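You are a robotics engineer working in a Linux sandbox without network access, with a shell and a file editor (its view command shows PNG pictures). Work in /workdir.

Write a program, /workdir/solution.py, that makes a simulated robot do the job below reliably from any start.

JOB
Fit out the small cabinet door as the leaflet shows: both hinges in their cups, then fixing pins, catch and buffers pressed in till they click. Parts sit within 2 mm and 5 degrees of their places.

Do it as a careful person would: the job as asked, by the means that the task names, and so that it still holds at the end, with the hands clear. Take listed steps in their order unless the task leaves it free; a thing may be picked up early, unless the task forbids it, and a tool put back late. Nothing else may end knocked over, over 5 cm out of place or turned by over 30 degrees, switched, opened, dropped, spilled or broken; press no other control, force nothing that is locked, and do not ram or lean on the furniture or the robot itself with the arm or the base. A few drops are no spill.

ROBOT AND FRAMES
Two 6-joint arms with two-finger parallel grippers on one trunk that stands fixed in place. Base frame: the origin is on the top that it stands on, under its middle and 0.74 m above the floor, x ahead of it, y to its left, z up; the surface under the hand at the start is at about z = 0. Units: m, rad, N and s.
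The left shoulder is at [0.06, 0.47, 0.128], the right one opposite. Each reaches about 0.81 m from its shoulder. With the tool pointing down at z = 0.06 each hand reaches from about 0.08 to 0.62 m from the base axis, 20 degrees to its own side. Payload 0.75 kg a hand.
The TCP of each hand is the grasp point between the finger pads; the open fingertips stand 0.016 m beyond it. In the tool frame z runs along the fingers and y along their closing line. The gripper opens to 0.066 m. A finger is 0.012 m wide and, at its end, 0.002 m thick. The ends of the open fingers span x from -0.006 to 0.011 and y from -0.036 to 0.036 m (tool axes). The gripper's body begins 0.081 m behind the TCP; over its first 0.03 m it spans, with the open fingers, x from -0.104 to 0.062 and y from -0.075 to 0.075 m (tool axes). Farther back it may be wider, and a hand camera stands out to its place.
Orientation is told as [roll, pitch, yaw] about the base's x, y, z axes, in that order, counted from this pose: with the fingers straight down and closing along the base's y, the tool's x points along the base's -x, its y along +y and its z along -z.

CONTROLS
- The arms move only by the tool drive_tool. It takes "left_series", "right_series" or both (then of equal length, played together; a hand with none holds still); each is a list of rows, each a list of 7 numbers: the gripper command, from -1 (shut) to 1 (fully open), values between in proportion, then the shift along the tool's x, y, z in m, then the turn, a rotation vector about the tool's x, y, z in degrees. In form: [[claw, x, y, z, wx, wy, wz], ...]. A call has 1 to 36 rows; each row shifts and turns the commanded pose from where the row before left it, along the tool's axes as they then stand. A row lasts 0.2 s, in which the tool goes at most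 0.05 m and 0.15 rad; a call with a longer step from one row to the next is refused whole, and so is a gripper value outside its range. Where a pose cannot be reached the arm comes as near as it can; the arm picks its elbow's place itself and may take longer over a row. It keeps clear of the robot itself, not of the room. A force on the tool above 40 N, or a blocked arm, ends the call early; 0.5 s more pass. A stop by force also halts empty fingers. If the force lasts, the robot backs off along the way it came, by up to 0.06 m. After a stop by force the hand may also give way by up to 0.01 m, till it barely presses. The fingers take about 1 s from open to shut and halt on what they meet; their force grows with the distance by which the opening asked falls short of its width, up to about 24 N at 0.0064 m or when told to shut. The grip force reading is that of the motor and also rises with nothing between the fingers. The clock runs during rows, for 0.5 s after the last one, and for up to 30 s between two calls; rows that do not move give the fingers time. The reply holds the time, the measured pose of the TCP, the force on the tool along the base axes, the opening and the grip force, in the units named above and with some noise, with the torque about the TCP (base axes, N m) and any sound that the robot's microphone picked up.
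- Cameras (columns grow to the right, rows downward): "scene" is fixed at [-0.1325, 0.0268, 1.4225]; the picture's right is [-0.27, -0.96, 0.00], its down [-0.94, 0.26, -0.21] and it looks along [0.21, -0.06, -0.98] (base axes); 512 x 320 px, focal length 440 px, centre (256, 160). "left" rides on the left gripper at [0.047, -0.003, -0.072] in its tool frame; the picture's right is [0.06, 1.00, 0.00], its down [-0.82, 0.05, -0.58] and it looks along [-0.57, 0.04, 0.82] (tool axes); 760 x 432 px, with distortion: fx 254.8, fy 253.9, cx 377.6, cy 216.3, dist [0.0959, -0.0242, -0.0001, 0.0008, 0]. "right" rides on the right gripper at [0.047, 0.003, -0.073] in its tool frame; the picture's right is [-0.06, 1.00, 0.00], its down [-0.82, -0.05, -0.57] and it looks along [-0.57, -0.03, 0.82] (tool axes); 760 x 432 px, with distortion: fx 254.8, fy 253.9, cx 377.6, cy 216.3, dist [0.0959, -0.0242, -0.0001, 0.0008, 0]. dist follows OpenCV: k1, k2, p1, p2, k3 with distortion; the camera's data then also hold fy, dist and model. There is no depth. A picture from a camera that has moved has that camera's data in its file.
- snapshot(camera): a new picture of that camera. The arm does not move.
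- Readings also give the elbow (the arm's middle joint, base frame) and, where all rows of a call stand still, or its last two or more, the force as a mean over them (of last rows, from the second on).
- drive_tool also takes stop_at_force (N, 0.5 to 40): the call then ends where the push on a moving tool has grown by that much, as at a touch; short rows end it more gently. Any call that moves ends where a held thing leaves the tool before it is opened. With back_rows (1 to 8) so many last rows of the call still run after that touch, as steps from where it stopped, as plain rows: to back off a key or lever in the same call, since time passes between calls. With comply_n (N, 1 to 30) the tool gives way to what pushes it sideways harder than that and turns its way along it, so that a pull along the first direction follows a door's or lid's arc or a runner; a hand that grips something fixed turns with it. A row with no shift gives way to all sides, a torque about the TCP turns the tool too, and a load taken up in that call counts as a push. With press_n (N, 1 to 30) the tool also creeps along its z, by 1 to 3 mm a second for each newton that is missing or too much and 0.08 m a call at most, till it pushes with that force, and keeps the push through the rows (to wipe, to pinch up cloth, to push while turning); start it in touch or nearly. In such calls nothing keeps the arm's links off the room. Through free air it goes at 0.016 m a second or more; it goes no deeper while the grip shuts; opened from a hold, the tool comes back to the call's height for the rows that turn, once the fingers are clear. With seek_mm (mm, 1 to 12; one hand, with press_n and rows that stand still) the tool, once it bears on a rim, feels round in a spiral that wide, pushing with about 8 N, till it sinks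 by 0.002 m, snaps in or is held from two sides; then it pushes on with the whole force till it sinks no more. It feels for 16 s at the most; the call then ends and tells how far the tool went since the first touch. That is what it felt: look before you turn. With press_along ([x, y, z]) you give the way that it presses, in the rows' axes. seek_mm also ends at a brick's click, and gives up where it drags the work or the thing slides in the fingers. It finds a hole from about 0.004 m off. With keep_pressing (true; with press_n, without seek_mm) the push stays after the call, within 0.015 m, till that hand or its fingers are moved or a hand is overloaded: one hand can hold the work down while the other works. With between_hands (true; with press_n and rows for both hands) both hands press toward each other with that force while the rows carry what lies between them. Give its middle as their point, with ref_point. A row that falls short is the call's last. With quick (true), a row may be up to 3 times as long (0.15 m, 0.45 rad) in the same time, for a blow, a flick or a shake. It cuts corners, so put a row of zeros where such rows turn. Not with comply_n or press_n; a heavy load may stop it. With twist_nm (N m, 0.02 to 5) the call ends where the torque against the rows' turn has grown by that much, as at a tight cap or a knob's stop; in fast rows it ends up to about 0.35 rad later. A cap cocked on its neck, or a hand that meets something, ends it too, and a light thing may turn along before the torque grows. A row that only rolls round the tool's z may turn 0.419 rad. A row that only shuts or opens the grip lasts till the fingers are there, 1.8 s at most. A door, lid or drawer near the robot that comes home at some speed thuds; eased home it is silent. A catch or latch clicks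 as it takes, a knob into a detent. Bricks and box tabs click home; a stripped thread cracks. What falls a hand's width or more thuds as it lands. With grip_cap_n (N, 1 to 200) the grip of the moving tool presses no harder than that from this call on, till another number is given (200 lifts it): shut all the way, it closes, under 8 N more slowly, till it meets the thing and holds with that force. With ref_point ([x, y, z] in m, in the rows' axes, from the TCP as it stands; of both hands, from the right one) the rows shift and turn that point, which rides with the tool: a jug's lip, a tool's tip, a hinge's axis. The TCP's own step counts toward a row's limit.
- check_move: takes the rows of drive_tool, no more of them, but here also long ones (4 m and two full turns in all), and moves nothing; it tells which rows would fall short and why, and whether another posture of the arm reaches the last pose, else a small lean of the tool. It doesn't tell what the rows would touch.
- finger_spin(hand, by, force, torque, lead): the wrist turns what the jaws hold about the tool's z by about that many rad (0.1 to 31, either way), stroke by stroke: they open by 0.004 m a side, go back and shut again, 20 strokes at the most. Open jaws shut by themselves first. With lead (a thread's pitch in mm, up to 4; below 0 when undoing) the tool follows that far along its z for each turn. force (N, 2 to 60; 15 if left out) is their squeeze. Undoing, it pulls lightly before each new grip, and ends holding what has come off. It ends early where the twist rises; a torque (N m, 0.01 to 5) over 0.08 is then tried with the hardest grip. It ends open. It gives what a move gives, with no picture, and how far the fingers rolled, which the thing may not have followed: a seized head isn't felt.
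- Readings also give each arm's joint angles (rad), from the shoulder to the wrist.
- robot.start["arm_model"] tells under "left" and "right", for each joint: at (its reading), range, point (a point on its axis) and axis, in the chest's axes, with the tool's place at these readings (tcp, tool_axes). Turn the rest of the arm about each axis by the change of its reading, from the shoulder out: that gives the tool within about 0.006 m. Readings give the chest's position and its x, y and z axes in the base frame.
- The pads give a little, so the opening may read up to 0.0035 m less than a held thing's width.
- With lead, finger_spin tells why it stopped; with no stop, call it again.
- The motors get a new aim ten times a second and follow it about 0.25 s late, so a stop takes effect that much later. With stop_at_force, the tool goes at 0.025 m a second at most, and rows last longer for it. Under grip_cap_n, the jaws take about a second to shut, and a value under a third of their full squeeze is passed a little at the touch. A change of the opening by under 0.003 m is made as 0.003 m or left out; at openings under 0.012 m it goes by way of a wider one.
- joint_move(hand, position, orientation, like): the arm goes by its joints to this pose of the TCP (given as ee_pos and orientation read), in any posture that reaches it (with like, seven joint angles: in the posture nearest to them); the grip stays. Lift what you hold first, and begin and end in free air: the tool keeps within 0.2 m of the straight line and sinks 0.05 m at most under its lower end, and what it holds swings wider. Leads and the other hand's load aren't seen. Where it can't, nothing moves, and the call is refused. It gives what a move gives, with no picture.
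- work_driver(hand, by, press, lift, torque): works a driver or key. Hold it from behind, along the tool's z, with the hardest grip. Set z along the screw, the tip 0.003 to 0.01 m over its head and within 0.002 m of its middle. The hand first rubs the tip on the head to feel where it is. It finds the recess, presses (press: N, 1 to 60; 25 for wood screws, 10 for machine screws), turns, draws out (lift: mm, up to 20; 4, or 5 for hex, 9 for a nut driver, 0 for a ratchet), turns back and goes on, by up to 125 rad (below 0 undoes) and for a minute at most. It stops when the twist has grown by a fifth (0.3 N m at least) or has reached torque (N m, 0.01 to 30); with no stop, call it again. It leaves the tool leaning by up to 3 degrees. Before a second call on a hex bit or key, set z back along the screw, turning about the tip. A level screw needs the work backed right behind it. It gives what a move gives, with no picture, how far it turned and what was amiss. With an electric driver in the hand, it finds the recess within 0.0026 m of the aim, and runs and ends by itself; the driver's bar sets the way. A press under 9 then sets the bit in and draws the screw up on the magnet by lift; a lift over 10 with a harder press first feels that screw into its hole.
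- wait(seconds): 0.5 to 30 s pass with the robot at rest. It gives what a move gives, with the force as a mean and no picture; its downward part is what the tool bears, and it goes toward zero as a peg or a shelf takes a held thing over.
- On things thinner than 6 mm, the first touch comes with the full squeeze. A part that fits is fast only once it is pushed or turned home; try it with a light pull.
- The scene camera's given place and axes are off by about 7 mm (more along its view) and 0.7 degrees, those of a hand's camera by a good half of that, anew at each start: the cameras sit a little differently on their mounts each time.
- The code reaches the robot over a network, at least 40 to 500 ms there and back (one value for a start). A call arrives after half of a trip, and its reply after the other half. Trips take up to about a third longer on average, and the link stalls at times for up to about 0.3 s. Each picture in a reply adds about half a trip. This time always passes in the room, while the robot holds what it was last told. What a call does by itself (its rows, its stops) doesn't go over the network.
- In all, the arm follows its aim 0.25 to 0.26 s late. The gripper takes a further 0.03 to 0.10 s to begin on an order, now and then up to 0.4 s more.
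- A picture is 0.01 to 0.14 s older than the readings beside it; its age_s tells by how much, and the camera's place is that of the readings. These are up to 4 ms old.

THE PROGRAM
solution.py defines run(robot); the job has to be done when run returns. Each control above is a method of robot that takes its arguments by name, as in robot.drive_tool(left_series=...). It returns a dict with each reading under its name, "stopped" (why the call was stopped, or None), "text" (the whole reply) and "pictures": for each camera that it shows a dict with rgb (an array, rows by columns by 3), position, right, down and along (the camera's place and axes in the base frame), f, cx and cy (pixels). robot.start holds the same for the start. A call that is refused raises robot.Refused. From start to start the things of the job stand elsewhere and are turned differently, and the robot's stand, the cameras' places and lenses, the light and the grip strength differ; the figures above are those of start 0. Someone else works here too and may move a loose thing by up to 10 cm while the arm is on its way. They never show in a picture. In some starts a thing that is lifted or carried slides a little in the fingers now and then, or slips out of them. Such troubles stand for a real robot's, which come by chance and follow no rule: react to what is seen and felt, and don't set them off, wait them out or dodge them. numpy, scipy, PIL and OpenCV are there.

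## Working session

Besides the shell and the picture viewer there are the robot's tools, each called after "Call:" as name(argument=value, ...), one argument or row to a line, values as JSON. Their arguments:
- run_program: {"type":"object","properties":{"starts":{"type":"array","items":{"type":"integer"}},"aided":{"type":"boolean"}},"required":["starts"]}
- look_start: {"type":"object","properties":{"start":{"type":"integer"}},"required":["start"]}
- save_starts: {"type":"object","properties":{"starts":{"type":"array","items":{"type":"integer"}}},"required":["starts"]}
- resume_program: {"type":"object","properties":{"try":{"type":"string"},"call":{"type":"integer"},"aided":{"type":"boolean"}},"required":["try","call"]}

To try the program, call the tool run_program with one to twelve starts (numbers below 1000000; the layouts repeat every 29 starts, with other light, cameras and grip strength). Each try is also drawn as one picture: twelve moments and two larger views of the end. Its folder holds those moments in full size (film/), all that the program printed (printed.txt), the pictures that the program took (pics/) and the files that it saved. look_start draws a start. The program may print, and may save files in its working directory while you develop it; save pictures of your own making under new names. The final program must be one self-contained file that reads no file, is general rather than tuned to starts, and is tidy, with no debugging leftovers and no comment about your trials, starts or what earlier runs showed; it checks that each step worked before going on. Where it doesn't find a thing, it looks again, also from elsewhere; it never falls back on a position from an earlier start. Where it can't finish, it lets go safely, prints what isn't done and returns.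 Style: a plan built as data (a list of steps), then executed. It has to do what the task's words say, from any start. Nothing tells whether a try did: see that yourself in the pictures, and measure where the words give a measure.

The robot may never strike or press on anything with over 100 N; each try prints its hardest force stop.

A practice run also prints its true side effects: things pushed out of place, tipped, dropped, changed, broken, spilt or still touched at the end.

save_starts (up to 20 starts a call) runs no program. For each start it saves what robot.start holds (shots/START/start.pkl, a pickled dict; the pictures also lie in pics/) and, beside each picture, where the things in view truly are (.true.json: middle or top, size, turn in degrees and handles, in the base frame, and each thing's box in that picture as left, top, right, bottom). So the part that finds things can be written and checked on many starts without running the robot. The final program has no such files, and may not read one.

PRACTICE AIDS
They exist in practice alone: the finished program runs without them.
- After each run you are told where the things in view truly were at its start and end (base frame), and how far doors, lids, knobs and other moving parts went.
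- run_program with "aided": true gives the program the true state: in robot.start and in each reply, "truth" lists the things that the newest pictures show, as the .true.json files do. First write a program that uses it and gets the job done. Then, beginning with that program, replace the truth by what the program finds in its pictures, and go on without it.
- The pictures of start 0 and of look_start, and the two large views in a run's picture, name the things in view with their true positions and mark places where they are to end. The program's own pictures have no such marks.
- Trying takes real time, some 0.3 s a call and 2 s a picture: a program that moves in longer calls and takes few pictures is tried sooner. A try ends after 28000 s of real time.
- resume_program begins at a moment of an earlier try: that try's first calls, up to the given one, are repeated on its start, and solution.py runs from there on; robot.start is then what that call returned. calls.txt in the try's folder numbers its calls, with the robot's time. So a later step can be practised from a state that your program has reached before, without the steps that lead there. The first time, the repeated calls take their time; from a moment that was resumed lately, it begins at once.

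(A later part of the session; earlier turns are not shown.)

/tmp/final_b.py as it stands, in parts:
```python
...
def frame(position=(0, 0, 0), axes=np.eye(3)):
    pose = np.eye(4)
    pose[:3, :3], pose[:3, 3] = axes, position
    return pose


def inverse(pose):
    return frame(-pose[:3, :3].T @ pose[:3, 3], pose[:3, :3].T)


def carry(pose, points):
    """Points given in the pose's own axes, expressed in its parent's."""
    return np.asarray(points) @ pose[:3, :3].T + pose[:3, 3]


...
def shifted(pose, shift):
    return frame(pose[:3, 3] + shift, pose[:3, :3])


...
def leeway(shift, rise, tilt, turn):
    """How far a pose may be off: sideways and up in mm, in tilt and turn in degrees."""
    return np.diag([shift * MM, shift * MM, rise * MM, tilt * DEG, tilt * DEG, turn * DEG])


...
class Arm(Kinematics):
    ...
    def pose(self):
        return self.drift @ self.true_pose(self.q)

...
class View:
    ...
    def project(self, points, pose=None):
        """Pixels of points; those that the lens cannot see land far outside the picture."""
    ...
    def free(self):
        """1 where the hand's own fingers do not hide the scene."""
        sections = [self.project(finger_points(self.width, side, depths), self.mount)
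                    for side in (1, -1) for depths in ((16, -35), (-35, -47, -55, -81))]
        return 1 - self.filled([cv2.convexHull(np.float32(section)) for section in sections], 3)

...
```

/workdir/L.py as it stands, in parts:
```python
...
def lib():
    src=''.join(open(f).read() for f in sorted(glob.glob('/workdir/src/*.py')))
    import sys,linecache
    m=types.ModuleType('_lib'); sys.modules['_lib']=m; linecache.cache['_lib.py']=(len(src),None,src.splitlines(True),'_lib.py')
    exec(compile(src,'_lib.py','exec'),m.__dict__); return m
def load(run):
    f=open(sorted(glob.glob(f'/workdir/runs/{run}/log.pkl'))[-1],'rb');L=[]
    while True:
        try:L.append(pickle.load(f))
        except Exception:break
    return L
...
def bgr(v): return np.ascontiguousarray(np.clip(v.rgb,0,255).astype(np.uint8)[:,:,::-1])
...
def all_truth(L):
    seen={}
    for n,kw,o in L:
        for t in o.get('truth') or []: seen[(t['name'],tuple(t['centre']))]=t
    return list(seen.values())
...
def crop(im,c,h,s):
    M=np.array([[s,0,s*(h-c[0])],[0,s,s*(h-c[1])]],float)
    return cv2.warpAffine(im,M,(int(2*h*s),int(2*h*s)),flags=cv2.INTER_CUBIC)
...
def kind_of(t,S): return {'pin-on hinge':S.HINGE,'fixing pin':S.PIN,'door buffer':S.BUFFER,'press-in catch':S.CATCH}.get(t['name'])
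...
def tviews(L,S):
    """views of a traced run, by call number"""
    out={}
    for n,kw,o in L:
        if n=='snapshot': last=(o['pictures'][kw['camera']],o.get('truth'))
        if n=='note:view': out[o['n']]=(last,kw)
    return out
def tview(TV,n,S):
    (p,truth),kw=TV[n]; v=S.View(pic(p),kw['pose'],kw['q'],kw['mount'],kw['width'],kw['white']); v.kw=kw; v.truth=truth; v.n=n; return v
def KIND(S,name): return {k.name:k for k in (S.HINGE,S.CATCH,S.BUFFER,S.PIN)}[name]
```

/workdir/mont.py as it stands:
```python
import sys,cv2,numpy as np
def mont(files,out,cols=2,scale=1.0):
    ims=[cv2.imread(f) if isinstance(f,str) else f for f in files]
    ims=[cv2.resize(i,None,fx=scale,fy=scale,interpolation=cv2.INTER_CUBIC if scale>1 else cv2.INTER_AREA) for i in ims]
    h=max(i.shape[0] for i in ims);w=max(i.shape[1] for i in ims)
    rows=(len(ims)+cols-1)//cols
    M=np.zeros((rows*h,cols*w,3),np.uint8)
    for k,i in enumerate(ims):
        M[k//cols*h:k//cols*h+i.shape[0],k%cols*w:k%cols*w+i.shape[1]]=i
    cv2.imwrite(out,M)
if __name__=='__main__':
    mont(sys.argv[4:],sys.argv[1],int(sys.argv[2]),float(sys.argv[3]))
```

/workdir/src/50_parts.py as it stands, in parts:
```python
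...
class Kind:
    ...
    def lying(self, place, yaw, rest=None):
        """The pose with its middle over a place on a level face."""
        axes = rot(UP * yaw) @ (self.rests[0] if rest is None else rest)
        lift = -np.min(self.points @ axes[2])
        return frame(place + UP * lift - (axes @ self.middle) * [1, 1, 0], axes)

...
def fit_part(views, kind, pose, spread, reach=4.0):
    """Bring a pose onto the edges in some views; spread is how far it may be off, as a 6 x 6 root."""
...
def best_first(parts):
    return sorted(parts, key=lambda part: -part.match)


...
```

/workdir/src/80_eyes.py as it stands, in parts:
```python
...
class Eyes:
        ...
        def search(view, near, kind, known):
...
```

```bash
cd /workdir; for s in 58024 1 3 5 6 8 10 12; do echo "$s: $(grep -c INJECT runs/041_start$s/trace.txt)"; done | tr '\n' ' '; awk '/INJECT/{c++} c>=2' runs/041_start58024/trace.txt | grep -v " moved \(left\|right\)\| look \|settle\|lower\|drive \|push\|look_in_hand\|let_go\|pressings\|no way" | cut -c1-190 | head -90
```

```text
58024: 3 1: 4 3: 3 5: 7 6: 3 8: 2 10: 1 12: 4  550    780     INJECT pin [3.1 0.5 3.2]
 559    791   !! insert the pin slipped out of the fingers
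 559    791  !! fit the pin slipped out of the fingers
 559    791  recover()
 561    798  fit(fixing pin 3, <9:hinge 1>)
 561    798   check(hinge 2)
 561    798    seen_in_hole(hinge@[431.8 -113.7 21.6] m0.00 yaw0 zx[0.0, 0.0, 1.0])
 565    804     fit hinge@[432.7 -113.6 22.2] m0.73 yaw-0 zx[-0.02, 0.01, 1.0] moved [0.9 0.1 0.6] [0.4, 1.4, -0.3]
 565    804    seen_in_hole -> <2:True hinge@[432.7 -113.6 22.2] m0.73 yaw-0 zx[-0.02, 0.01, 1.0]> 
 565    804   seen_in_hole(pin@[403.2 -139.8 19.2] m0.00 yaw0 zx[0.0, 0.0, 1.0])
 568    807    fit pin@[400.7 -139.4 24.5] m0.29 yaw1 zx[0.03, -0.0, 1.0] moved [-2.5 0.4 2.0] [-0.2, -1.9, 0.4]
 568    807    fit pin@[411.5 -136.9 26.7] m0.28 yaw9 zx[1.0, -0.0, 0.02] moved [1.9 2.9 0.2] [-0.2, 1.1, 8.9]
 568    807    fit pin@[409.6 -133.9 26.7] m0.20 yaw31 zx[1.0, -0.01, -0.01] moved [1.0 2.8 0.2] [-0.0, -0.7, 1.4]
 568    807    fit pin@[407.6 -131.7 26.3] m0.31 yaw52 zx[1.0, 0.01, 0.04] moved [1.3 2.6 -0.2] [-1.5, 1.9, -7.6]
 568    807    fit pin@[401.2 -132.8 26.5] m0.26 yaw82 zx[1.0, -0.0, 0.03] moved [-2.1 0.6 0.0] [-1.7, 0.1, -8.2]
 568    807    fit pin@[397.7 -133.4 26.6] m0.36 yaw-248 zx[1.0, 0.0, 0.03] moved [-2.4 0.9 0.1] [-1.6, -0.8, -8.4]
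 568    807    fit pin@[396.6 -135.0 26.5] m0.15 yaw-213 zx[1.0, -0.0, 0.02] moved [-1.2 1.6 0.0] [-0.5, -1.1, -3.0]
 568    807    fit pin@[395.0 -140.5 26.4] m0.33 yaw-164 zx[1.0, -0.01, 0.01] moved [-1.9 -0.8 -0.1] [0.6, -0.6, 15.7]
 568    807    fit pin@[395.4 -144.8 26.6] m0.30 yaw-136 zx[1.0, 0.0, -0.03] moved [-2.3 -1.9 0.1] [-1.2, 1.6, 14.4]
 568    807    fit pin@[399.3 -144.4 26.7] m0.20 yaw-139 zx[1.0, 0.0, 0.0] moved [-0.8 0.8 0.2] [0.1, -0.2, -19.2]
 568    807    fit pin@[405.3 -146.6 26.3] m0.22 yaw-94 zx[1.0, -0.0, -0.0] moved [2.0 -0.5 -0.2] [-0.1, 0.1, -3.7]
 568    807    fit pin@[408.2 -149.3 26.4] m0.24 yaw-47 zx[1.0, -0.01, -0.02] moved [1.8 -4.1 -0.1] [-0.9, -0.2, 12.9]
 568    807    fit pin@[410.8 -146.2 26.3] m0.23 yaw-25 zx[1.0, -0.0, 0.01] moved [2.1 -3.3 -0.2] [0.2, 0.7, 5.4]
 571    810    fit pin@[401.3 -139.0 22.6] m0.28 yaw0 zx[0.01, -0.02, 1.0] moved [-2.0 0.8 0.1] [-1.2, -0.4, 0.1]
 571    810    fit pin@[412.6 -139.6 26.4] m0.19 yaw-0 zx[1.0, 0.0, -0.02] moved [3.0 0.2 -0.1] [0.2, -1.2, -0.3]
 571    810    fit pin@[409.7 -134.8 27.6] m0.24 yaw42 zx[1.0, 0.0, -0.09] moved [1.1 1.8 1.1] [3.3, -4.1, 11.7]
 571    810    fit pin@[407.4 -136.1 24.8] m0.29 yaw73 zx[1.0, -0.02, -0.02] moved [1.1 -1.8 -1.7] [0.7, -1.4, 13.2]
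 571    810    fit pin@[405.5 -131.8 25.6] m0.45 yaw-268 zx[1.0, 0.02, -0.0] moved [2.3 1.6 -0.9] [0.2, 1.0, 2.2]
 571    810    fit pin@[397.9 -133.5 26.4] m0.34 yaw-248 zx[1.0, -0.01, -0.0] moved [-2.2 0.8 -0.1] [0.2, -0.3, -8.5]
 571    810    fit pin@[399.7 -137.2 25.4] m0.26 yaw-229 zx[1.0, -0.01, -0.0] moved [2.0 -0.6 -1.1] [0.5, -0.1, -19.0]
 571    810    fit pin@[395.3 -140.7 27.6] m0.38 yaw-167 zx[1.0, 0.0, 0.08] moved [-1.7 -0.9 1.1] [0.3, -4.3, 12.7]
 571    810    fit pin@[396.3 -145.2 25.3] m0.28 yaw-144 zx[1.0, -0.0, 0.0] moved [-1.5 -2.3 -1.2] [0.2, -0.1, 6.1]
 571    810    fit pin@[397.7 -145.2 25.0] m0.28 yaw-147 zx[1.0, -0.02, -0.03] moved [-2.4 0.0 -1.5] [-0.2, 2.0, -26.5]
 571    810    fit pin@[405.2 -147.0 26.0] m0.30 yaw-97 zx[1.0, 0.0, -0.03] moved [1.9 -0.9 -0.5] [-1.8, 0.0, -7.0]
 571    810    fit pin@[407.6 -146.7 25.7] m0.15 yaw-49 zx[1.0, 0.02, -0.04] moved [1.2 -1.5 -0.8] [-1.3, -2.6, 10.8]
 571    810    fit pin@[411.7 -142.2 25.9] m0.21 yaw-13 zx[1.0, -0.0, 0.03] moved [3.0 0.7 -0.6] [0.4, 1.7, 16.7]
 571    810   seen_in_hole -> <2:False pin@[405.5 -131.8 25.6] m0.45 yaw-268 zx[1.0, 0.02, -0.0]> 
 571    810   inspect(pin@[395.7 -136.6 24.0] m1.00 yaw0 zx[1.0, 0.0, 0.0])
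 574    812    found buffer@[371.1 -237.6 7.6] m0.94 yaw-53 zx[1.0, 0.01, 0.02]
 574    812    fit pin@[395.5 -139.2 24.4] m0.23 yaw-2 zx[1.0, -0.0, -0.0] moved [-0.2 -2.6 0.4] [-0.1, -0.3, -2.0]
 577    815    found buffer@[371.7 -238.7 7.4] m0.96 yaw-53 zx[1.0, 0.0, -0.01]
 577    815    fit pin@[395.7 -139.4 24.0] m0.34 yaw-3 zx[1.0, -0.0, 0.0] moved [0.0 -2.8 0.0] [0.0, 0.3, -3.1]
 577    815   !! inspect the pin is not where it was seen
 577    815  !! fit the pin is not where it was seen
 577    815  recover()
 579    820  fit(fixing pin 3, <9:hinge 1>)
 579    820   check(hinge 2)
 579    820    seen_in_hole(hinge@[431.8 -113.7 21.6] m0.00 yaw0 zx[0.0, 0.0, 1.0])
 582    825     fit hinge@[432.7 -113.5 22.1] m0.71 yaw0 zx[-0.02, 0.01, 1.0] moved [0.9 0.1 0.4] [0.8, 1.3, -0.1]
 582    825    seen_in_hole -> <2:True hinge@[432.7 -113.5 22.1] m0.71 yaw0 zx[-0.02, 0.01, 1.0]> 
 582    825   inspect(pin@[191.5 -382.7 6.0] m0.95 yaw-142 zx[1.0, 0.0, 0.04])
 585    829    found catch@[329.6 -462.0 8.0] m0.75 yaw-122 zx[1.0, -0.01, 0.02]
 585    829    found pin@[192.4 -381.9 6.0] m0.88 yaw-145 zx[1.0, 0.0, -0.03]
 585    829    fit pin@[192.2 -382.0 5.8] m0.92 yaw-145 zx[1.0, 0.0, 0.08] moved [0.7 0.7 -0.2] [1.5, -2.1, -3.2]
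 585    829    measure(pin@[192.4 -381.9 6.0] m0.88 yaw-145 zx[1.0, 0.0, -0.03], )
 588    835     fit pin@[192.5 -381.8 6.1] m0.92 yaw-145 zx[1.0, -0.04, 0.01] moved [0.1 0.0 0.1] [3.2, -0.5, 0.1]
 588    835     fit pin@[192.5 -381.8 6.1] m0.92 yaw-145 zx[1.0, -0.06, 0.01] moved [0.1 0.0 0.1] [3.0, 1.5, 0.2]
 588    835     fit pin@[194.3 -379.7 11.2] m0.43 yaw-155 zx[0.13, 0.14, -0.98] moved [1.9 2.2 -0.1] [-3.4, -10.6, -9.0]
 588    835     fit pin@[192.5 -381.8 6.0] m0.90 yaw-145 zx[1.0, -0.0, 0.0] moved [0.0 -0.0 0.0] [0.0, -0.0, -0.1]
 588    835    measure -> pin@[192.5 -381.8 6.0] m0.90 yaw-145 zx[1.0, -0.0, 0.0] 
 588    835   inspect -> pin@[192.5 -381.8 6.0] m0.90 yaw-145 zx[1.0, -0.0, 0.0] 
 588    835   fitting_holds(pin@[192.5 -381.8 6.0] m0.90 yaw-145 zx[1.0, -0.0, 0.0], [403.2 -139.8 20.5] az-180 t0) -> <4:<2:0.9455 hold(right (0, 0, 5.5) w12 f1 l52 g6.5)>> 0.2s
 588    835   direct_holds(pin@[192.5 -381.8 6.0] m0.90 yaw-145 zx[1.0, -0.0, 0.0], <4:<2:0.9455 hold(right (0, 0, 5.5) w12 f1 l52 g6.5)>>) -> <0:> 0.0s
 588    835   pick(pin@[192.5 -381.8 6.0] m0.90 yaw-145 zx[1.0, -0.0, 0.0], <0:>)
 588    835   stage(pin@[192.5 -381.8 6.0] m0.90 yaw-145 zx[1.0, -0.0, 0.0], <4:<2:0.9455 hold(right (0, 0, 5.5) w12 f1 l52 g6.5)>>)
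 588    835    spots(pin@[192.5 -381.8 6.0] m0.90 yaw-145 zx[1.0, -0.0, 0.0], <4:<2:0.9455 hold(right (0, 0, 5.5) w12 f1 l52 g6.5)>>) -> <216:<2:1.0596 [321.6 -25.3 24.0] az-75 t90>> 0.6s
 588    835    fetchings(pin@[192.5 -381.8 6.0] m0.90 yaw-145 zx[1.0, -0.0, 0.0]) -> <35:<2:0.8205 hold(right (0, 0, 5.5) w12 f-1 l-12 g6.5)>> 0.8s
 588    835    pick(pin@[192.5 -381.8 6.0] m0.90 yaw-145 zx[1.0, -0.0, 0.0], <35:hold(right (0, 0, 5.5) w12 f-1 l-12 g6.5)>)
 592    845     fit pin@[192.2 -381.6 5.8] m0.88 yaw-145 zx[1.0, 0.0, 0.01] moved [-0.4 0.3 -0.3] [0.2, -0.3, 0.0]
 600    854    pick -> right[202.8 -374.5 47.5] w10.8 F[-0.3, 1.4, -3.0] 
 600    854    lay_down(right[202.8 -374.5 47.5] w10.8 F[-0.3, 1.4, -3.0], <216:<2:1.0596 [321.6 -25.3 24.0] az-75 t90>>)
 603    859      fit pin@[324.4 -23.1 47.0] m0.56 yaw-255 zx[1.0, 0.0, -0.01] moved [0.3 -0.2 1.0] [0.3, 0.1, -0.1]
 605    863     touch_down(right[327.4 -36.9 57.2] w10.6 F[-2.6, -4.0, -0.8], [324.7 -36.9 35.6] az-75 t12) -> -0.0001 right[324.1 -36.6 34.6] w10.8 F[-2.3, -4.0, 12.1]
 608    866    lay_down -> pin@[321.8 -21.8 24.2] m1.00 yaw-255 zx[1.0, -0.01, -0.02] right[326.5 -31.2 78.1] w19.8 F[0.0, 0.9, -1.7]
 608    866   stage -> pin@[321.8 -21.8 24.2] m1.00 yaw-255 zx[1.0, -0.01, -0.02] 
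 608    866   inspect(pin@[321.8 -21.8 24.2] m1.00 yaw-255 zx[1.0, -0.01, -0.02])
 613    870    found buffer@[195.6 -58.7 7.6] m0.98 yaw-230 zx[1.0, -0.0, 0.03]
 613    870    found pin@[322.8 -20.5 24.3] m1.00 yaw-254 zx[1.0, -0.0, -0.03]; pin@[393.3 -146.0 23.9] m0.97 yaw6 zx[1.0, -0.0, 0.04]
 613    870    fit pin@[322.8 -20.5 24.3] m1.00 yaw-254 zx[1.0, -0.01, -0.04] moved [1.1 1.3 0.1] [1.2, 0.2, 0.7]
 613    870    measure(pin@[322.8 -20.5 24.3] m1.00 yaw-254 zx[1.0, -0.0, -0.03], )
 613    870     fit pin@[322.8 -20.5 24.0] m0.98 yaw-254 zx[1.0, 0.0, -0.0] moved [0.0 -0.0 0.0] [0.1, 0.0, 0.1]
 613    870    measure -> pin@[322.8 -20.5 24.0] m0.98 yaw-254 zx[1.0, 0.0, -0.0] 
 613    870   inspect -> pin@[322.8 -20.5 24.0] m0.98 yaw-254 zx[1.0, 0.0, -0.0] 
 613    870   direct_holds(pin@[322.8 -20.5 24.0] m0.98 yaw-254 zx[1.0, 0.0, -0.0], <4:<2:0.9455 hold(right (0, 0, 5.5) w12 f1 l52 g6.5)>>) -> <2:<2:0.8069 hold(right (0, 0, 5.5) w12 f1 l52 
 613    870   pick(pin@[322.8 -20.5 24.0] m0.98 yaw-254 zx[1.0, 0.0, -0.0], <2:hold(right (0, 0, 5.5) w12 f1 l52 g6.5)>)
 618    881    fit pin@[322.6 -20.1 24.3] m1.00 yaw-254 zx[1.0, 0.0, 0.02] moved [-0.2 0.3 0.3] [-1.0, -0.2, -0.1]
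 623    887   pick -> right[326.4 -30.7 66.0] w10.8 F[-0.3, 0.3, -2.7] 
 623    887   insert(right[326.4 -30.7 66.0] w10.8 F[-0.3, 0.3, -2.7], [403.2 -139.8 20.5] az-180 t0)
 626    893     fit pin@[402.9 -138.9 45.3] m0.31 yaw-150 zx[0.0, -0.01, 1.0] moved [-0.2 -0.9 -0.3] [0.1, -0.3, -0.0]
 632    900     fit pin@[403.8 -138.8 36.3] m0.30 yaw-150 zx[0.02, 0.0, 1.0] moved [-0.5 -1.0 0.4] [-0.5, 0.6, -0.1]
```

```bash
cd /workdir && cat > brief.sh <<'E'
#!/bin/sh
# brief.sh run first last
awk -v a=$2 -v b=$3 '$1>=a && $1<=b' runs/$1/trace.txt | grep "inspect\|found\|!! fit\|INJECT\|survey\|loose\|seen_in_hole ->\|pick ->\|drag\|measure ->" | grep -v "!! inspect\|hinge@" | sed 's/  */ /g; s/ zx\[\([^]]*\)\]/ [\1]/g' | cut -c1-${4:-170}
E
chmod +x brief.sh; ./brief.sh 041_start58024 633 960 | head -70
```

```text
 659 937 inspect(pin@[393.3 -146.0 23.9] m0.97 yaw6 [1.0, -0.0, 0.04])
 666 943 found buffer@[370.2 -239.4 7.5] m0.69 yaw-48 [1.0, -0.0, -0.02]
 666 943 !! fit the pin is not where it was seen
 668 947 inspect(pin@[160.7 -433.9 6.0] m0.44 yaw-71 [1.0, -0.0, 0.01])
 674 952 found pin@[157.9 -515.3 6.0] m0.41 yaw-110 [1.0, 0.0, 0.01]; pin@[162.4 -434.6 6.0] m0.43 yaw-74 [1.0, -0.0, -0.0]
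 677 955 found pin@[161.2 -508.4 6.1] m0.42 yaw56 [1.0, 0.02, -0.07]
 677 955 !! fit the pin is not where it was seen
 680 960 inspect(pin@[161.2 -508.4 6.1] m0.42 yaw56 [1.0, 0.02, -0.07])
 683 962 found pin@[163.3 -433.2 5.8] m0.46 yaw-267 [1.0, -0.02, 0.09]
 686 966 found pin@[157.5 -515.5 6.0] m0.41 yaw-116 [1.0, 0.0, 0.01]; pin@[158.8 -426.1 6.0] m0.46 yaw-240 [1.0, 0.0, -0.01]
 689 969 !! fit the pin is not where it was seen
 692 973 inspect(pin@[157.5 -515.5 6.0] m0.41 yaw-116 [1.0, 0.0, 0.01])
 698 979 found pin@[108.0 -565.1 6.0] m0.40 yaw17 [1.0, 0.01, 0.02]; pin@[107.7 -376.0 6.0] m0.40 yaw-26 [1.0, -0.0, 0.0]; pin@[159.3 -514.8 6.0] m0.42 yaw38 [1.0, 0.0, 0
 701 982 !! fit the pin is not where it was seen
 704 988 inspect(pin@[159.1 -427.0 6.0] m0.40 yaw-246 [1.0, 0.0, 0.01])
 710 993 found pin@[156.3 -423.5 6.0] m0.43 yaw-240 [1.0, 0.0, -0.01]
 713 996 found pin@[158.7 -514.0 6.0] m0.41 yaw-113 [1.0, 0.01, 0.01]
 713 996 !! fit the pin is not where it was seen
 716 1000 inspect(pin@[158.7 -514.0 6.0] m0.41 yaw-113 [1.0, 0.01, 0.01])
 720 1004 found buffer@[161.3 -434.7 7.6] m0.40 yaw-58 [1.0, 0.0, -0.04]
 723 1007 found pin@[108.1 -565.7 5.9] m0.44 yaw-135 [1.0, -0.0, -0.01]; pin@[108.2 -376.6 6.0] m0.43 yaw-29 [1.0, -0.0, -0.0]; pin@[158.9 -515.0 6.0] m0.40 yaw-115 [1.0,
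 726 1010 found pin@[160.5 -516.7 6.1] m0.40 yaw-133 [1.0, 0.0, -0.02]
 729 1013 !! fit what looked like a pin is none
 732 1017 inspect(pin@[107.7 -376.0 6.0] m0.40 yaw-26 [1.0, -0.0, 0.0])
 735 1020 found pin@[158.4 -426.4 5.7] m0.43 yaw-45 [1.0, 0.0, 0.08]
 738 1023 !! fit the pin is not where it was seen
 740 1027 inspect(pin@[108.0 -565.1 6.0] m0.40 yaw17 [1.0, 0.01, 0.02])
 747 1033 found pin@[109.3 -564.1 6.0] m0.43 yaw30 [1.0, 0.0, -0.02]; pin@[163.3 -505.9 6.0] m0.41 yaw62 [1.0, 0.0, -0.01]
 750 1036 found pin@[159.6 -514.7 6.0] m0.47 yaw-117 [1.0, 0.0, -0.01]
 750 1036 !! fit the pin is not where it was seen
 752 1040 inspect(pin@[159.6 -514.7 6.0] m0.47 yaw-117 [1.0, 0.0, -0.01])
 758 1046 found pin@[162.5 -437.9 6.1] m0.41 yaw-74 [1.0, -0.01, -0.01]
 761 1048 found pin@[106.4 -374.4 5.7] m0.40 yaw-231 [1.0, -0.01, 0.09]
 761 1048 !! fit the pin is not where it was seen
 764 1053 inspect(pin@[106.4 -374.4 5.7] m0.40 yaw-231 [1.0, -0.01, 0.09])
 770 1059 found pin@[160.5 -433.6 6.0] m0.45 yaw-67 [1.0, -0.0, -0.0]
 773 1062 !! fit the pin is not where it was seen
 776 1067 survey()
 839 1128 loose buffer@[195.4 -58.6 7.5] m1.00 yaw-229 [1.0, -0.0, 0.02]
 839 1128 loose buffer@[370.4 -238.9 7.5] m0.83 yaw-47 [1.0, 0.0, 0.04]
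 839 1128 loose pin@[397.9 -279.6 6.0] m0.74 yaw-0 [1.0, -0.0, 0.03]
 839 1128 loose catch@[333.5 -454.0 7.9] m0.70 yaw57 [1.0, 0.06, -0.04]
 839 1128 loose pin@[156.8 -424.9 6.1] m0.52 yaw-249 [1.0, 0.0, -0.02]
 839 1128 loose pin@[161.5 -503.6 6.0] m0.40 yaw74 [1.0, 0.0, 0.04]
 839 1128 inspect(pin@[397.9 -279.6 6.0] m0.74 yaw-0 [1.0, -0.0, 0.03])
 842 1141 found buffer@[371.2 -238.1 7.8] m0.94 yaw-50 [1.0, 0.0, -0.04]
 842 1141 found pin@[398.2 -279.6 6.4] m1.00 yaw-0 [1.0, -0.0, -0.06]
 845 1144 measure -> pin@[398.6 -279.7 6.1] m0.87 yaw0 [1.0, 0.0, 0.0] 
 845 1144 inspect -> pin@[398.6 -279.7 6.1] m0.87 yaw0 [1.0, 0.0, 0.0] 
 857 1166 pick -> right[386.9 -282.9 44.6] w10.6 F[-0.3, 0.4, -2.5] 
 865 1178 inspect(pin@[322.9 -20.2 24.9] m1.00 yaw-105 [1.0, 0.01, 0.01])
 870 1183 found buffer@[322.3 -17.4 24.8] m0.54 yaw-93 [0.91, -0.01, 0.42]; buffer@[194.6 -59.0 7.5] m0.92 yaw-230 [1.0, -0.01, 0.03]
 870 1183 found pin@[322.4 -19.3 24.0] m0.99 yaw-104 [1.0, -0.0, -0.04]
 870 1183 measure -> pin@[322.4 -19.3 24.0] m0.99 yaw-104 [1.0, 0.0, -0.0] 
 870 1183 inspect -> pin@[322.4 -19.3 24.0] m0.99 yaw-104 [1.0, 0.0, -0.0] 
 882 1203 pick -> left[323.6 -8.0 66.0] w10.8 F[0.0, 0.0, -1.8] 
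 886 1212 INJECT pin [-1.4 -2.8 0.7]
 895 1223 !! fit the pin slipped out of the fingers
 903 1237 seen_in_hole -> <2:True pin@[401.8 -88.9 19.1] m0.47 yaw-0 [-0.04, 0.02, 1.0]> 
 950 1296 seen_in_hole -> <2:False pin@[404.9 -89.4 23.9] m0.35 yaw0 [-0.02, 0.02, 1.0]> 
 950 1296 !! fit the pin does not stand in its hole
```

```bash
cd /workdir && for s in 3 6 12; do echo == $s; for n in $(grep "!! inspect" runs/041_start$s/trace.txt | awk '{print $1}'); do ./brief.sh 041_start$s $((n-9)) $n 150 | tail -4; done; done | head -70
```

```text
== 3
 952 1320 seen_in_hole -> <2:False buffer@[239.7 -155.1 18.3] m0.33 yaw-1 [0.02, -0.02, 1.0]> 
 952 1320 inspect(buffer@[259.4 -158.8 25.5] m1.00 yaw0 [1.0, 0.0, 0.0])
 958 1325 !! fit the buffer is not where it was seen
== 6
 390 811 seen_in_hole -> <2:False pin@[353.1 138.7 23.1] m0.35 yaw-1 [0.02, 0.04, 1.0]> 
 390 811 inspect(pin@[342.4 144.8 24.0] m1.00 yaw0 [1.0, 0.0, 0.0])
 396 820 !! fit the pin is not where it was seen
1036 2139 loose pin@[162.7 503.2 5.9] m0.41 yaw-77 [1.0, 0.01, 0.01]
1036 2139 loose buffer@[159.2 431.7 7.6] m0.40 yaw58 [1.0, -0.0, 0.03]
1036 2139 inspect(pin@[162.7 503.2 5.9] m0.41 yaw-77 [1.0, 0.01, 0.01])
1044 2161 !! fit the pin is not where it was seen
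1192 2416 loose buffer@[160.0 434.4 7.5] m0.42 yaw61 [1.0, -0.0, 0.01]
1192 2416 loose pin@[156.5 516.1 6.0] m0.40 yaw-241 [1.0, -0.0, 0.01]
1192 2416 inspect(pin@[156.5 516.1 6.0] m0.40 yaw-241 [1.0, -0.0, 0.01])
1201 2439 !! fit the pin is not where it was seen
1431 2834 loose pin@[400.7 103.0 6.0] m0.63 yaw-17 [1.0, -0.0, -0.02]
1431 2834 loose pin@[301.2 -591.1 5.8] m0.40 yaw16 [1.0, -0.01, 0.02]
1431 2834 inspect(pin@[301.2 -591.1 5.8] m0.40 yaw16 [1.0, -0.01, 0.02])
1437 2852 !! fit the pin is not where it was seen
== 12
 827 1287 seen_in_hole -> <2:False buffer@[196.3 151.8 20.5] m0.18 yaw-1 [-0.01, 0.01, 1.0]> 
 827 1287 inspect(buffer@[207.6 158.1 25.5] m1.00 yaw0 [1.0, 0.0, 0.0])
 833 1292 !! fit the buffer is not where it was seen
 912 1415 inspect(buffer@[163.4 433.2 7.6] m0.44 yaw70 [1.0, -0.0, -0.02])
 919 1422 !! fit the buffer is not where it was seen
1044 1593 seen_in_hole -> <2:False buffer@[189.7 -102.9 19.6] m0.31 yaw-1 [0.01, 0.0, 1.0]> 
1044 1593 inspect(buffer@[203.9 -103.6 25.5] m1.00 yaw0 [1.0, 0.0, 0.0])
1050 1600 !! fit the buffer is not where it was seen
1120 1658 loose buffer@[195.6 -100.2 25.5] m0.89 yaw-99 [1.0, 0.0, -0.01]
1120 1658 loose buffer@[163.3 432.2 7.6] m0.45 yaw57 [1.0, 0.0, 0.02]
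1120 1658 inspect(buffer@[195.6 -100.2 25.5] m0.89 yaw-99 [1.0, 0.0, -0.01])
1126 1668 !! fit the buffer is not where it was seen
1126 1668 !! fit the buffer is not where it was seen
1128 1672 inspect(buffer@[163.3 432.2 7.6] m0.45 yaw57 [1.0, 0.0, 0.02])
1134 1677 !! fit the buffer is not where it was seen
1204 1740 loose buffer@[189.7 -98.1 25.2] m0.86 yaw-213 [0.91, 0.0, 0.42]
1204 1740 inspect(buffer@[189.7 -98.1 25.2] m0.86 yaw-213 [0.91, 0.0, 0.42])
1210 1750 !! fit the buffer is not where it was seen
1271 1818 loose buffer@[192.7 -102.4 25.6] m0.86 yaw-109 [1.0, -0.0, 0.01]
1271 1818 inspect(buffer@[192.7 -102.4 25.6] m0.86 yaw-109 [1.0, -0.0, 0.01])
1277 1826 !! fit the buffer is not where it was seen
```

```bash
cd /workdir && cat > an58.py <<'E'
from L import *
import sys
S=lib(); T=[]
for r,p,ns in (('041_start58024',(393,-146,24),(574,577,613,663,666)),('041_start12',(194,-101,25),(1047,1050,1123,1126,1207)),('041_start8',(354,-96,30),None),('041_start10',(410,-104,26),None),('041_start3',(250,-157,25),(952,955,958))):
    TV=tviews(load(r),S); p=np.array(p)/1000
    if ns is None:
        n0=int([l for l in open(f'runs/{r}/trace.txt') if 'INJECT pin' in l][-1].split()[0]); ns=[n for n in TV if n>n0+5][:5]
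    for n in ns:
        n=min(TV,key=lambda k:abs(k-n)); v=tview(TV,n,S); c=v.project(p)
        im=crop((255*(bgr(v)/255.)**0.8*(0.6+0.4*v.free[...,None])).astype(np.uint8),c,64,2); cv2.putText(im,f'{r[4:]} {n} {v.kw["tag"][-12:]}',(2,12),0,0.42,(0,0,255)); T.append(im)
    while len(T)%5: T.append(T[-1]*0)
cv2.imwrite('v/m.png',np.vstack([np.hstack(T[i:i+5]) for i in range(0,len(T),5)]))
E
python3 an58.py && echo ok
```

```text
ok
```

View /workdir/v/m.png

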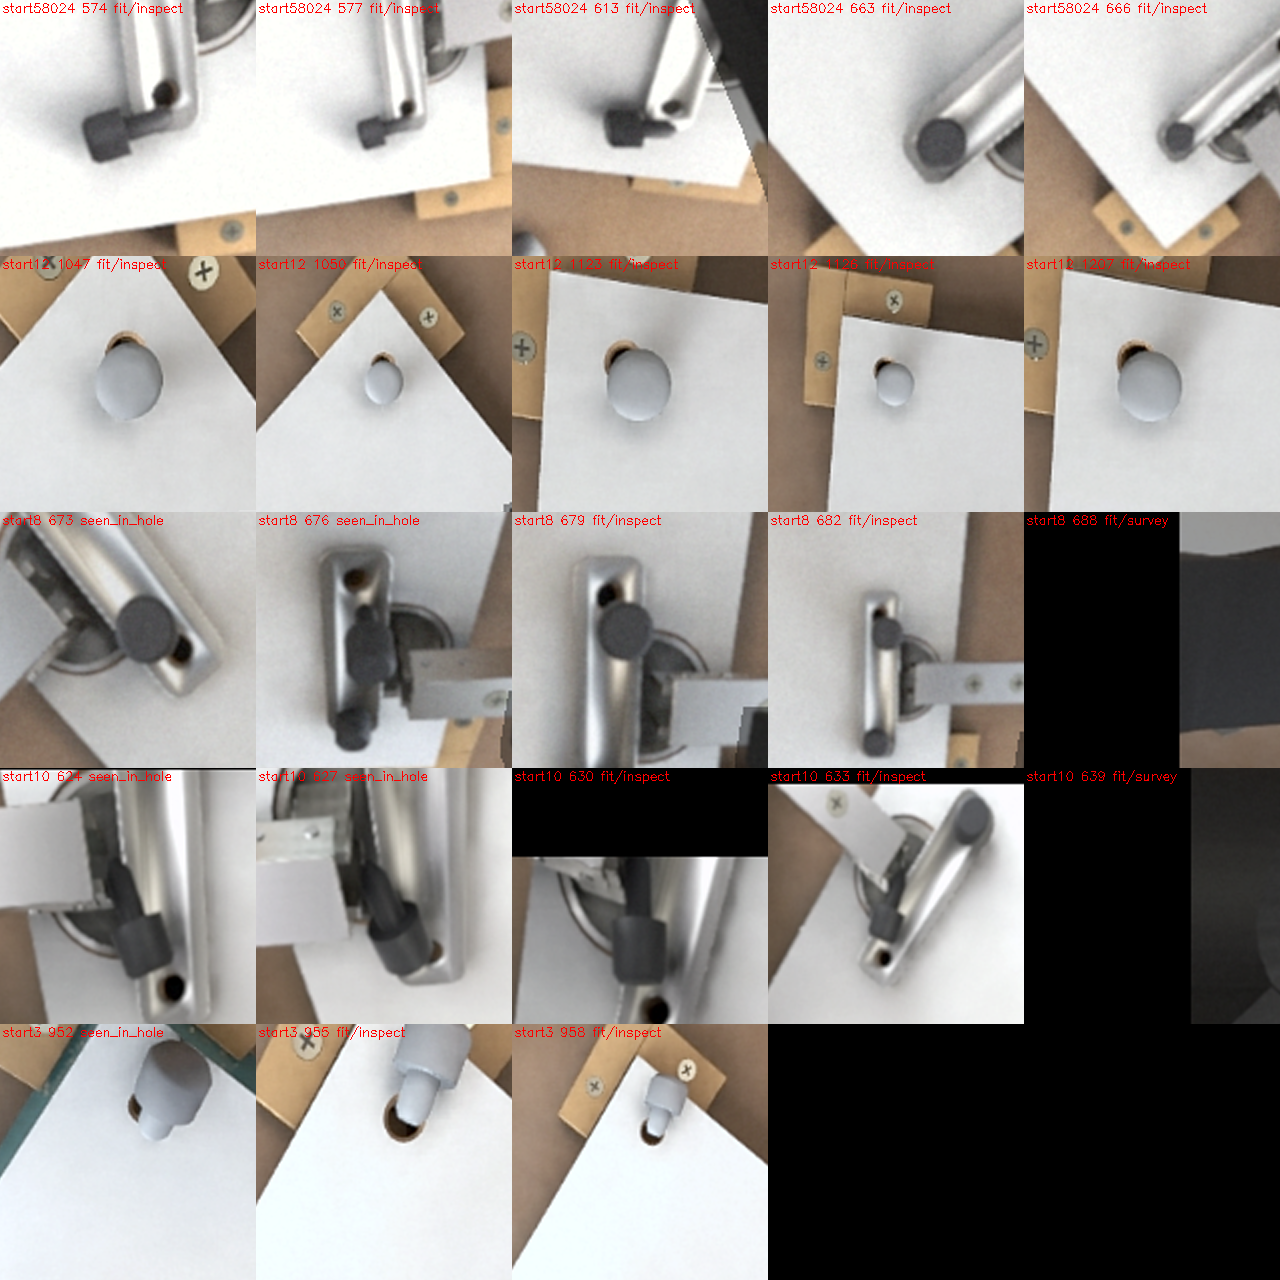

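```bash
cd /workdir && cat > an59.py <<'E'
from L import *
import itertools,time,sys,re
S=lib()
def wide(views,kind,seat,reach):
    steps=np.arange(-reach,reach+0.001,0.007)
    poses=[kind.lying(seat,y*S.DEG) for y in range(0,360,30)]+[kind.lying(seat,0,np.eye(3))]
    poses=[S.shifted(p,(seat-S.carry(p,S.UP*kind.top/2))*[1,1,0]) for p in poses]
    return S.best_first(S.fit_part(views,kind,S.shifted(p,np.array([x,y,0])),S.leeway(3,1,4,15),6) for p in poses for x in steps for y in steps if np.hypot(x,y)<reach+0.002)[0]
for s in sys.argv[1:]:
    r='041_start'+s; L=load(r); TV=tviews(L,S); lines=open(f'runs/{r}/trace.txt').read().split('\n')
    for i,l in enumerate(lines):
        m=re.match(r'\s*(\d+) .* seen_in_hole\((pin|buffer|catch)@\[(\S+) (\S+) (\S+)\]',l)
        if not m: continue
        e=next(x for x in lines[i:] if 'seen_in_hole ->' in x); a,b=int(m[1]),int(e.split()[0]); kind=KIND(S,m[2])
        V=[tview(TV,n,S) for n in TV if a<n<=b]; seat=np.array([float(m[3]),float(m[4]),20.5 if m[2]=='pin' else 18])/1000
        door=V[0].kw['door']; d=[t for t in all_truth(L) if t['name']=='small cabinet door'][-1]; W=door@S.inverse(S.frame([*d['centre'][:2],0.018]))
        T=[(S.carry(W,np.array(t['centre'])),t['tilt']) for v in V for t in v.truth or [] if kind_of(t,S) is kind]; T=[t for t in T if np.linalg.norm(t[0]-seat)<0.04][-1:]
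        t0=time.time(); f=wide(V,kind,seat,0.014)
        print(s,a,m[2],len(V),'True' in e,re.search(r'm(\d\.\d\d)',e)[1],'| wide %.2f'%f.match,(f.place-seat)*1000,'up %.2f'%f.pose[2,2],'| true',[(((t-seat)*1000).round(1).tolist(),k) for t,k in T],'%.0fs'%(time.time()-t0),flush=True)
E
(python3 an59.py 58024 1 3 6 > v/a.txt 2>&1 & python3 an59.py 5 8 10 12 > v/b.txt 2>&1; wait); cat v/a.txt v/b.txt | cut -c1-150
```

```text
58024 389 pin 1 True 0.92 | wide 0.95 [ 1.7   0.09 11.13] up 1.00 | true [([1.4, 0.0, 5.5], 13)] 3s
58024 565 pin 2 False 0.45 | wide 0.90 [-9.83 -6.29  3.81] up -0.00 | true [([-10.5, -8.0, 3.5], 90)] 5s
58024 897 pin 2 True 0.47 | wide 0.88 [-0.72 -4.75 10.7 ] up 1.00 | true [([-0.6, -5.0, 11.5], 0)] 5s
58024 943 pin 2 False 0.35 | wide 0.40 [ 13.35 -13.07   4.89] up -0.00 | true [] 5s
1 470 pin 2 False 0.22 | wide 0.37 [11.97 11.08  6.13] up -0.04 | true [] 6s
1 637 pin 2 False 0.39 | wide 0.54 [ 7.05 -6.37 10.08] up 0.99 | true [([12.4, -11.0, 3.5], 90)] 6s
1 665 pin 2 False 0.68 | wide 0.68 [5.33 0.33 4.52] up 0.15 | true [([4.4, -1.0, 4.5], 75)] 6s
1 871 pin 2 False 0.25 | wide 0.46 [ 13.36 -13.44   5.15] up -0.04 | true [] 6s
1 1184 buffer 1 True 0.93 | wide 0.93 [-0.03  0.17  9.02] up 1.00 | true [([0.6, -0.0, 2.0], 0)] 3s
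3 600 pin 1 True 0.74 | wide 0.73 [ 1.19 -0.62 11.35] up 1.00 | true [([1.4, -0.0, 8.5], 5)] 3s
3 674 catch 2 False 0.09 | wide 0.37 [-15.72  -5.62  10.44] up 1.00 | true [] 8s
3 945 buffer 2 False 0.33 | wide 0.89 [-8.48 -1.41  7.42] up 0.01 | true [([-8.5, -1.9, 8.0], 90)] 6s
6 384 pin 2 False 0.35 | wide 0.39 [  9.15 -15.5    9.93] up 1.00 | true [] 6s
6 635 pin 1 True 0.97 | wide 0.97 [ 1.43 -0.1  11.4 ] up 1.00 | true [([1.4, -0.0, 8.5], 5)] 3s
5 487 pin 2 False 0.33 | wide 0.35 [  7.3  -20.05   5.49] up 0.02 | true [] 5s
5 738 pin 2 False 0.23 | wide 0.38 [2.42 3.01 5.94] up -0.08 | true [] 5s
5 971 pin 2 True 0.49 | wide 0.42 [ 16.07 -14.33   6.79] up -0.07 | true [] 5s
5 1000 pin 2 False 0.37 | wide 0.41 [ 8.74 -4.86  8.37] up 0.02 | true [] 6s
5 1009 pin 2 False 0.31 | wide 0.33 [ 11.57 -17.96   6.62] up -0.04 | true [] 6s
5 1133 catch 1 True 1.00 | wide 0.95 [-2.64 -2.15  9.49] up 1.00 | true [([0.6, 0.0, 4.0], 0)] 4s
5 1215 buffer 2 False 0.42 | wide 0.52 [-1.58  3.53  9.78] up 0.99 | true [([-0.4, 2.0, 4.0], 27)] 6s
8 535 pin 2 False 0.30 | wide 0.33 [ 8.27 22.16  4.62] up 0.04 | true [([8.6, -33.0, 3.5], 90)] 6s
8 670 pin 2 False 0.44 | wide 0.75 [ 2.51 -7.39 10.67] up 1.00 | true [([3.5, -7.0, 11.5], 1)] 5s
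10 620 pin 2 False 0.31 | wide 0.77 [  8.16 -14.39   5.57] up 0.02 | true [([7.5, -14.9, 5.5], 90)] 6s
12 506 pin 2 False 0.36 | wide 0.32 [ 8.79 21.71  4.61] up -0.02 | true [] 6s
12 737 catch 1 True 0.97 | wide 0.79 [-1.72 -0.1   9.62] up 1.00 | true [([-1.4, 1.1, 4.0], 0)] 5s
12 820 buffer 2 False 0.18 | wide 0.28 [-8.38  0.35  9.05] up -0.07 | true [] 6s
12 1037 buffer 2 False 0.31 | wide 0.83 [4.31 4.55 9.27] up 1.00 | true [([3.7, 4.9, 10.0], 0)] 6s
```

```bash
cd /workdir && cat > an60.py <<'E'
from L import *
S=lib(); L=load('041_start58024'); last=None; n=0
for nm,kw,o in L:
    if not nm.startswith('note') and nm!='start': n+=1
    if n>600 and nm=='snapshot':
        t=sorted(tuple(int(x*1000) for x in t['centre']) for t in o.get('truth') or [] if t['name']=='fixing pin')
        if t and t!=last: print(n,t); last=t
E
python3 an60.py | head -40; ./brief.sh 041_start8 670 760 150 | head -20;  ./brief.sh 041_start10 620 720 150 | head
```

```text
603 [(322, -24, 47), (391, -148, 24), (401, 39, 19), (402, 91, 19)]
613 [(321, -21, 24), (391, -148, 24), (402, 39, 19), (402, 91, 19)]
618 [(321, -21, 24), (402, 39, 19), (402, 91, 19)]
626 [(391, -148, 24), (401, -140, 45), (402, 39, 19), (402, 91, 19)]
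632 [(391, -148, 24), (402, 39, 19), (402, 91, 19), (403, -140, 35)]
650 [(390, -147, 24), (402, 40, 19), (402, 92, 19), (403, -140, 25)]
663 [(395, -281, 6), (402, -140, 19), (402, 40, 19), (402, 92, 19)]
666 [(402, -140, 19), (402, 40, 19), (402, 92, 19)]
671 [(402, 40, 19), (402, 92, 19)]
674 [(395, -281, 6), (402, -140, 19), (402, 40, 19), (402, 92, 19)]
677 [(402, 40, 19), (402, 92, 19)]
686 [(395, -281, 6), (402, -140, 19), (402, 40, 19), (402, 92, 19)]
689 [(402, 40, 19), (402, 92, 19)]
698 [(395, -281, 6), (402, 40, 19), (402, 92, 19)]
701 [(402, 40, 19), (402, 92, 19)]
710 [(395, -281, 6), (402, -140, 19), (402, 40, 19), (402, 92, 19)]
713 [(402, 40, 19), (402, 92, 19)]
723 [(395, -281, 6), (402, 40, 19), (402, 92, 19)]
726 [(402, 40, 19), (402, 92, 19)]
738 [(395, -281, 6), (402, -140, 19), (402, 40, 19), (402, 92, 19)]
744 [(402, 40, 19), (402, 92, 19)]
758 [(395, -281, 6), (402, 40, 19), (402, 92, 19)]
761 [(402, 40, 19), (402, 92, 19)]
780 [(402, 40, 19)]
783 [(402, 40, 19), (402, 92, 19)]
786 [(402, 40, 19)]
789 [(395, -281, 6), (402, -140, 19), (402, 40, 19), (402, 92, 19)]
792 [(402, 40, 19)]
798 [(395, -281, 6), (402, -140, 19), (402, 40, 19), (402, 92, 19)]
801 [(395, -281, 6), (402, 40, 19), (402, 92, 19)]
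804 [(402, 40, 19)]
807 [(402, -140, 19), (402, 40, 19), (402, 92, 19)]
812 [(395, -281, 6), (402, -140, 19), (402, 40, 19), (402, 92, 19)]
818 [(402, -140, 19), (402, 40, 19), (402, 92, 19)]
821 [(395, -281, 6), (402, -140, 19), (402, 40, 19), (402, 92, 19)]
824 [(402, -140, 19), (402, 40, 19), (402, 92, 19)]
839 [(395, -281, 6), (402, -140, 19), (402, 40, 19), (402, 92, 19)]
860 [(321, -23, 48), (402, -140, 19), (402, 40, 19), (402, 92, 19)]
870 [(321, -20, 24), (402, -140, 19), (402, 40, 19), (402, 92, 19)]
877 [(321, -20, 24), (402, -140, 19), (402, 40, 19)]
 676 1050 seen_in_hole -> <2:False pin@[348.8 -88.9 17.4] m0.44 yaw0 [0.01, 0.02, 1.0]> 
 676 1050 inspect(pin@[340.3 -86.9 24.0] m1.00 yaw0 [1.0, 0.0, 0.0])
 682 1057 !! fit the pin is not where it was seen
 684 1062 survey()
 745 1128 loose buffer@[109.2 -218.2 7.5] m1.00 yaw-243 [1.0, 0.01, -0.03]
 745 1128 loose pin@[348.9 -83.9 24.1] m0.97 yaw-90 [1.0, -0.0, 0.04]
 745 1128 loose buffer@[273.6 -475.2 7.5] m0.91 yaw-208 [1.0, 0.0, 0.03]
 745 1128 loose catch@[154.6 -242.5 8.0] m0.90 yaw-5 [1.0, -0.02, -0.03]
 745 1128 inspect(pin@[348.9 -83.9 24.1] m0.97 yaw-90 [1.0, -0.0, 0.04])
 753 1144 !! fit the pin is not where it was seen
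 755 1148 survey()
 627 889 seen_in_hole -> <2:False pin@[400.4 -94.7 24.6] m0.31 yaw-85 [1.0, -0.0, 0.01]> 
 627 889 inspect(pin@[392.7 -76.5 24.0] m1.00 yaw0 [1.0, 0.0, 0.0])
 633 895 !! fit the pin is not where it was seen
 635 900 survey()
 695 956 loose buffer@[186.5 -109.8 7.5] m0.96 yaw-23 [1.0, 0.01, -0.01]
 695 956 loose buffer@[192.5 -433.9 7.4] m0.94 yaw-5 [1.0, -0.01, -0.0]
 695 956 loose catch@[206.8 -320.1 7.1] m0.86 yaw36 [1.0, 0.04, -0.09]
 695 956 loose pin@[159.4 -428.5 5.9] m0.45 yaw-58 [1.0, 0.0, 0.04]
 695 956 inspect(pin@[159.4 -428.5 5.9] m0.45 yaw-58 [1.0, 0.0, 0.04])
 698 966 found buffer@[192.1 -433.2 7.5] m0.94 yaw-6 [1.0, -0.02, 0.01]
```

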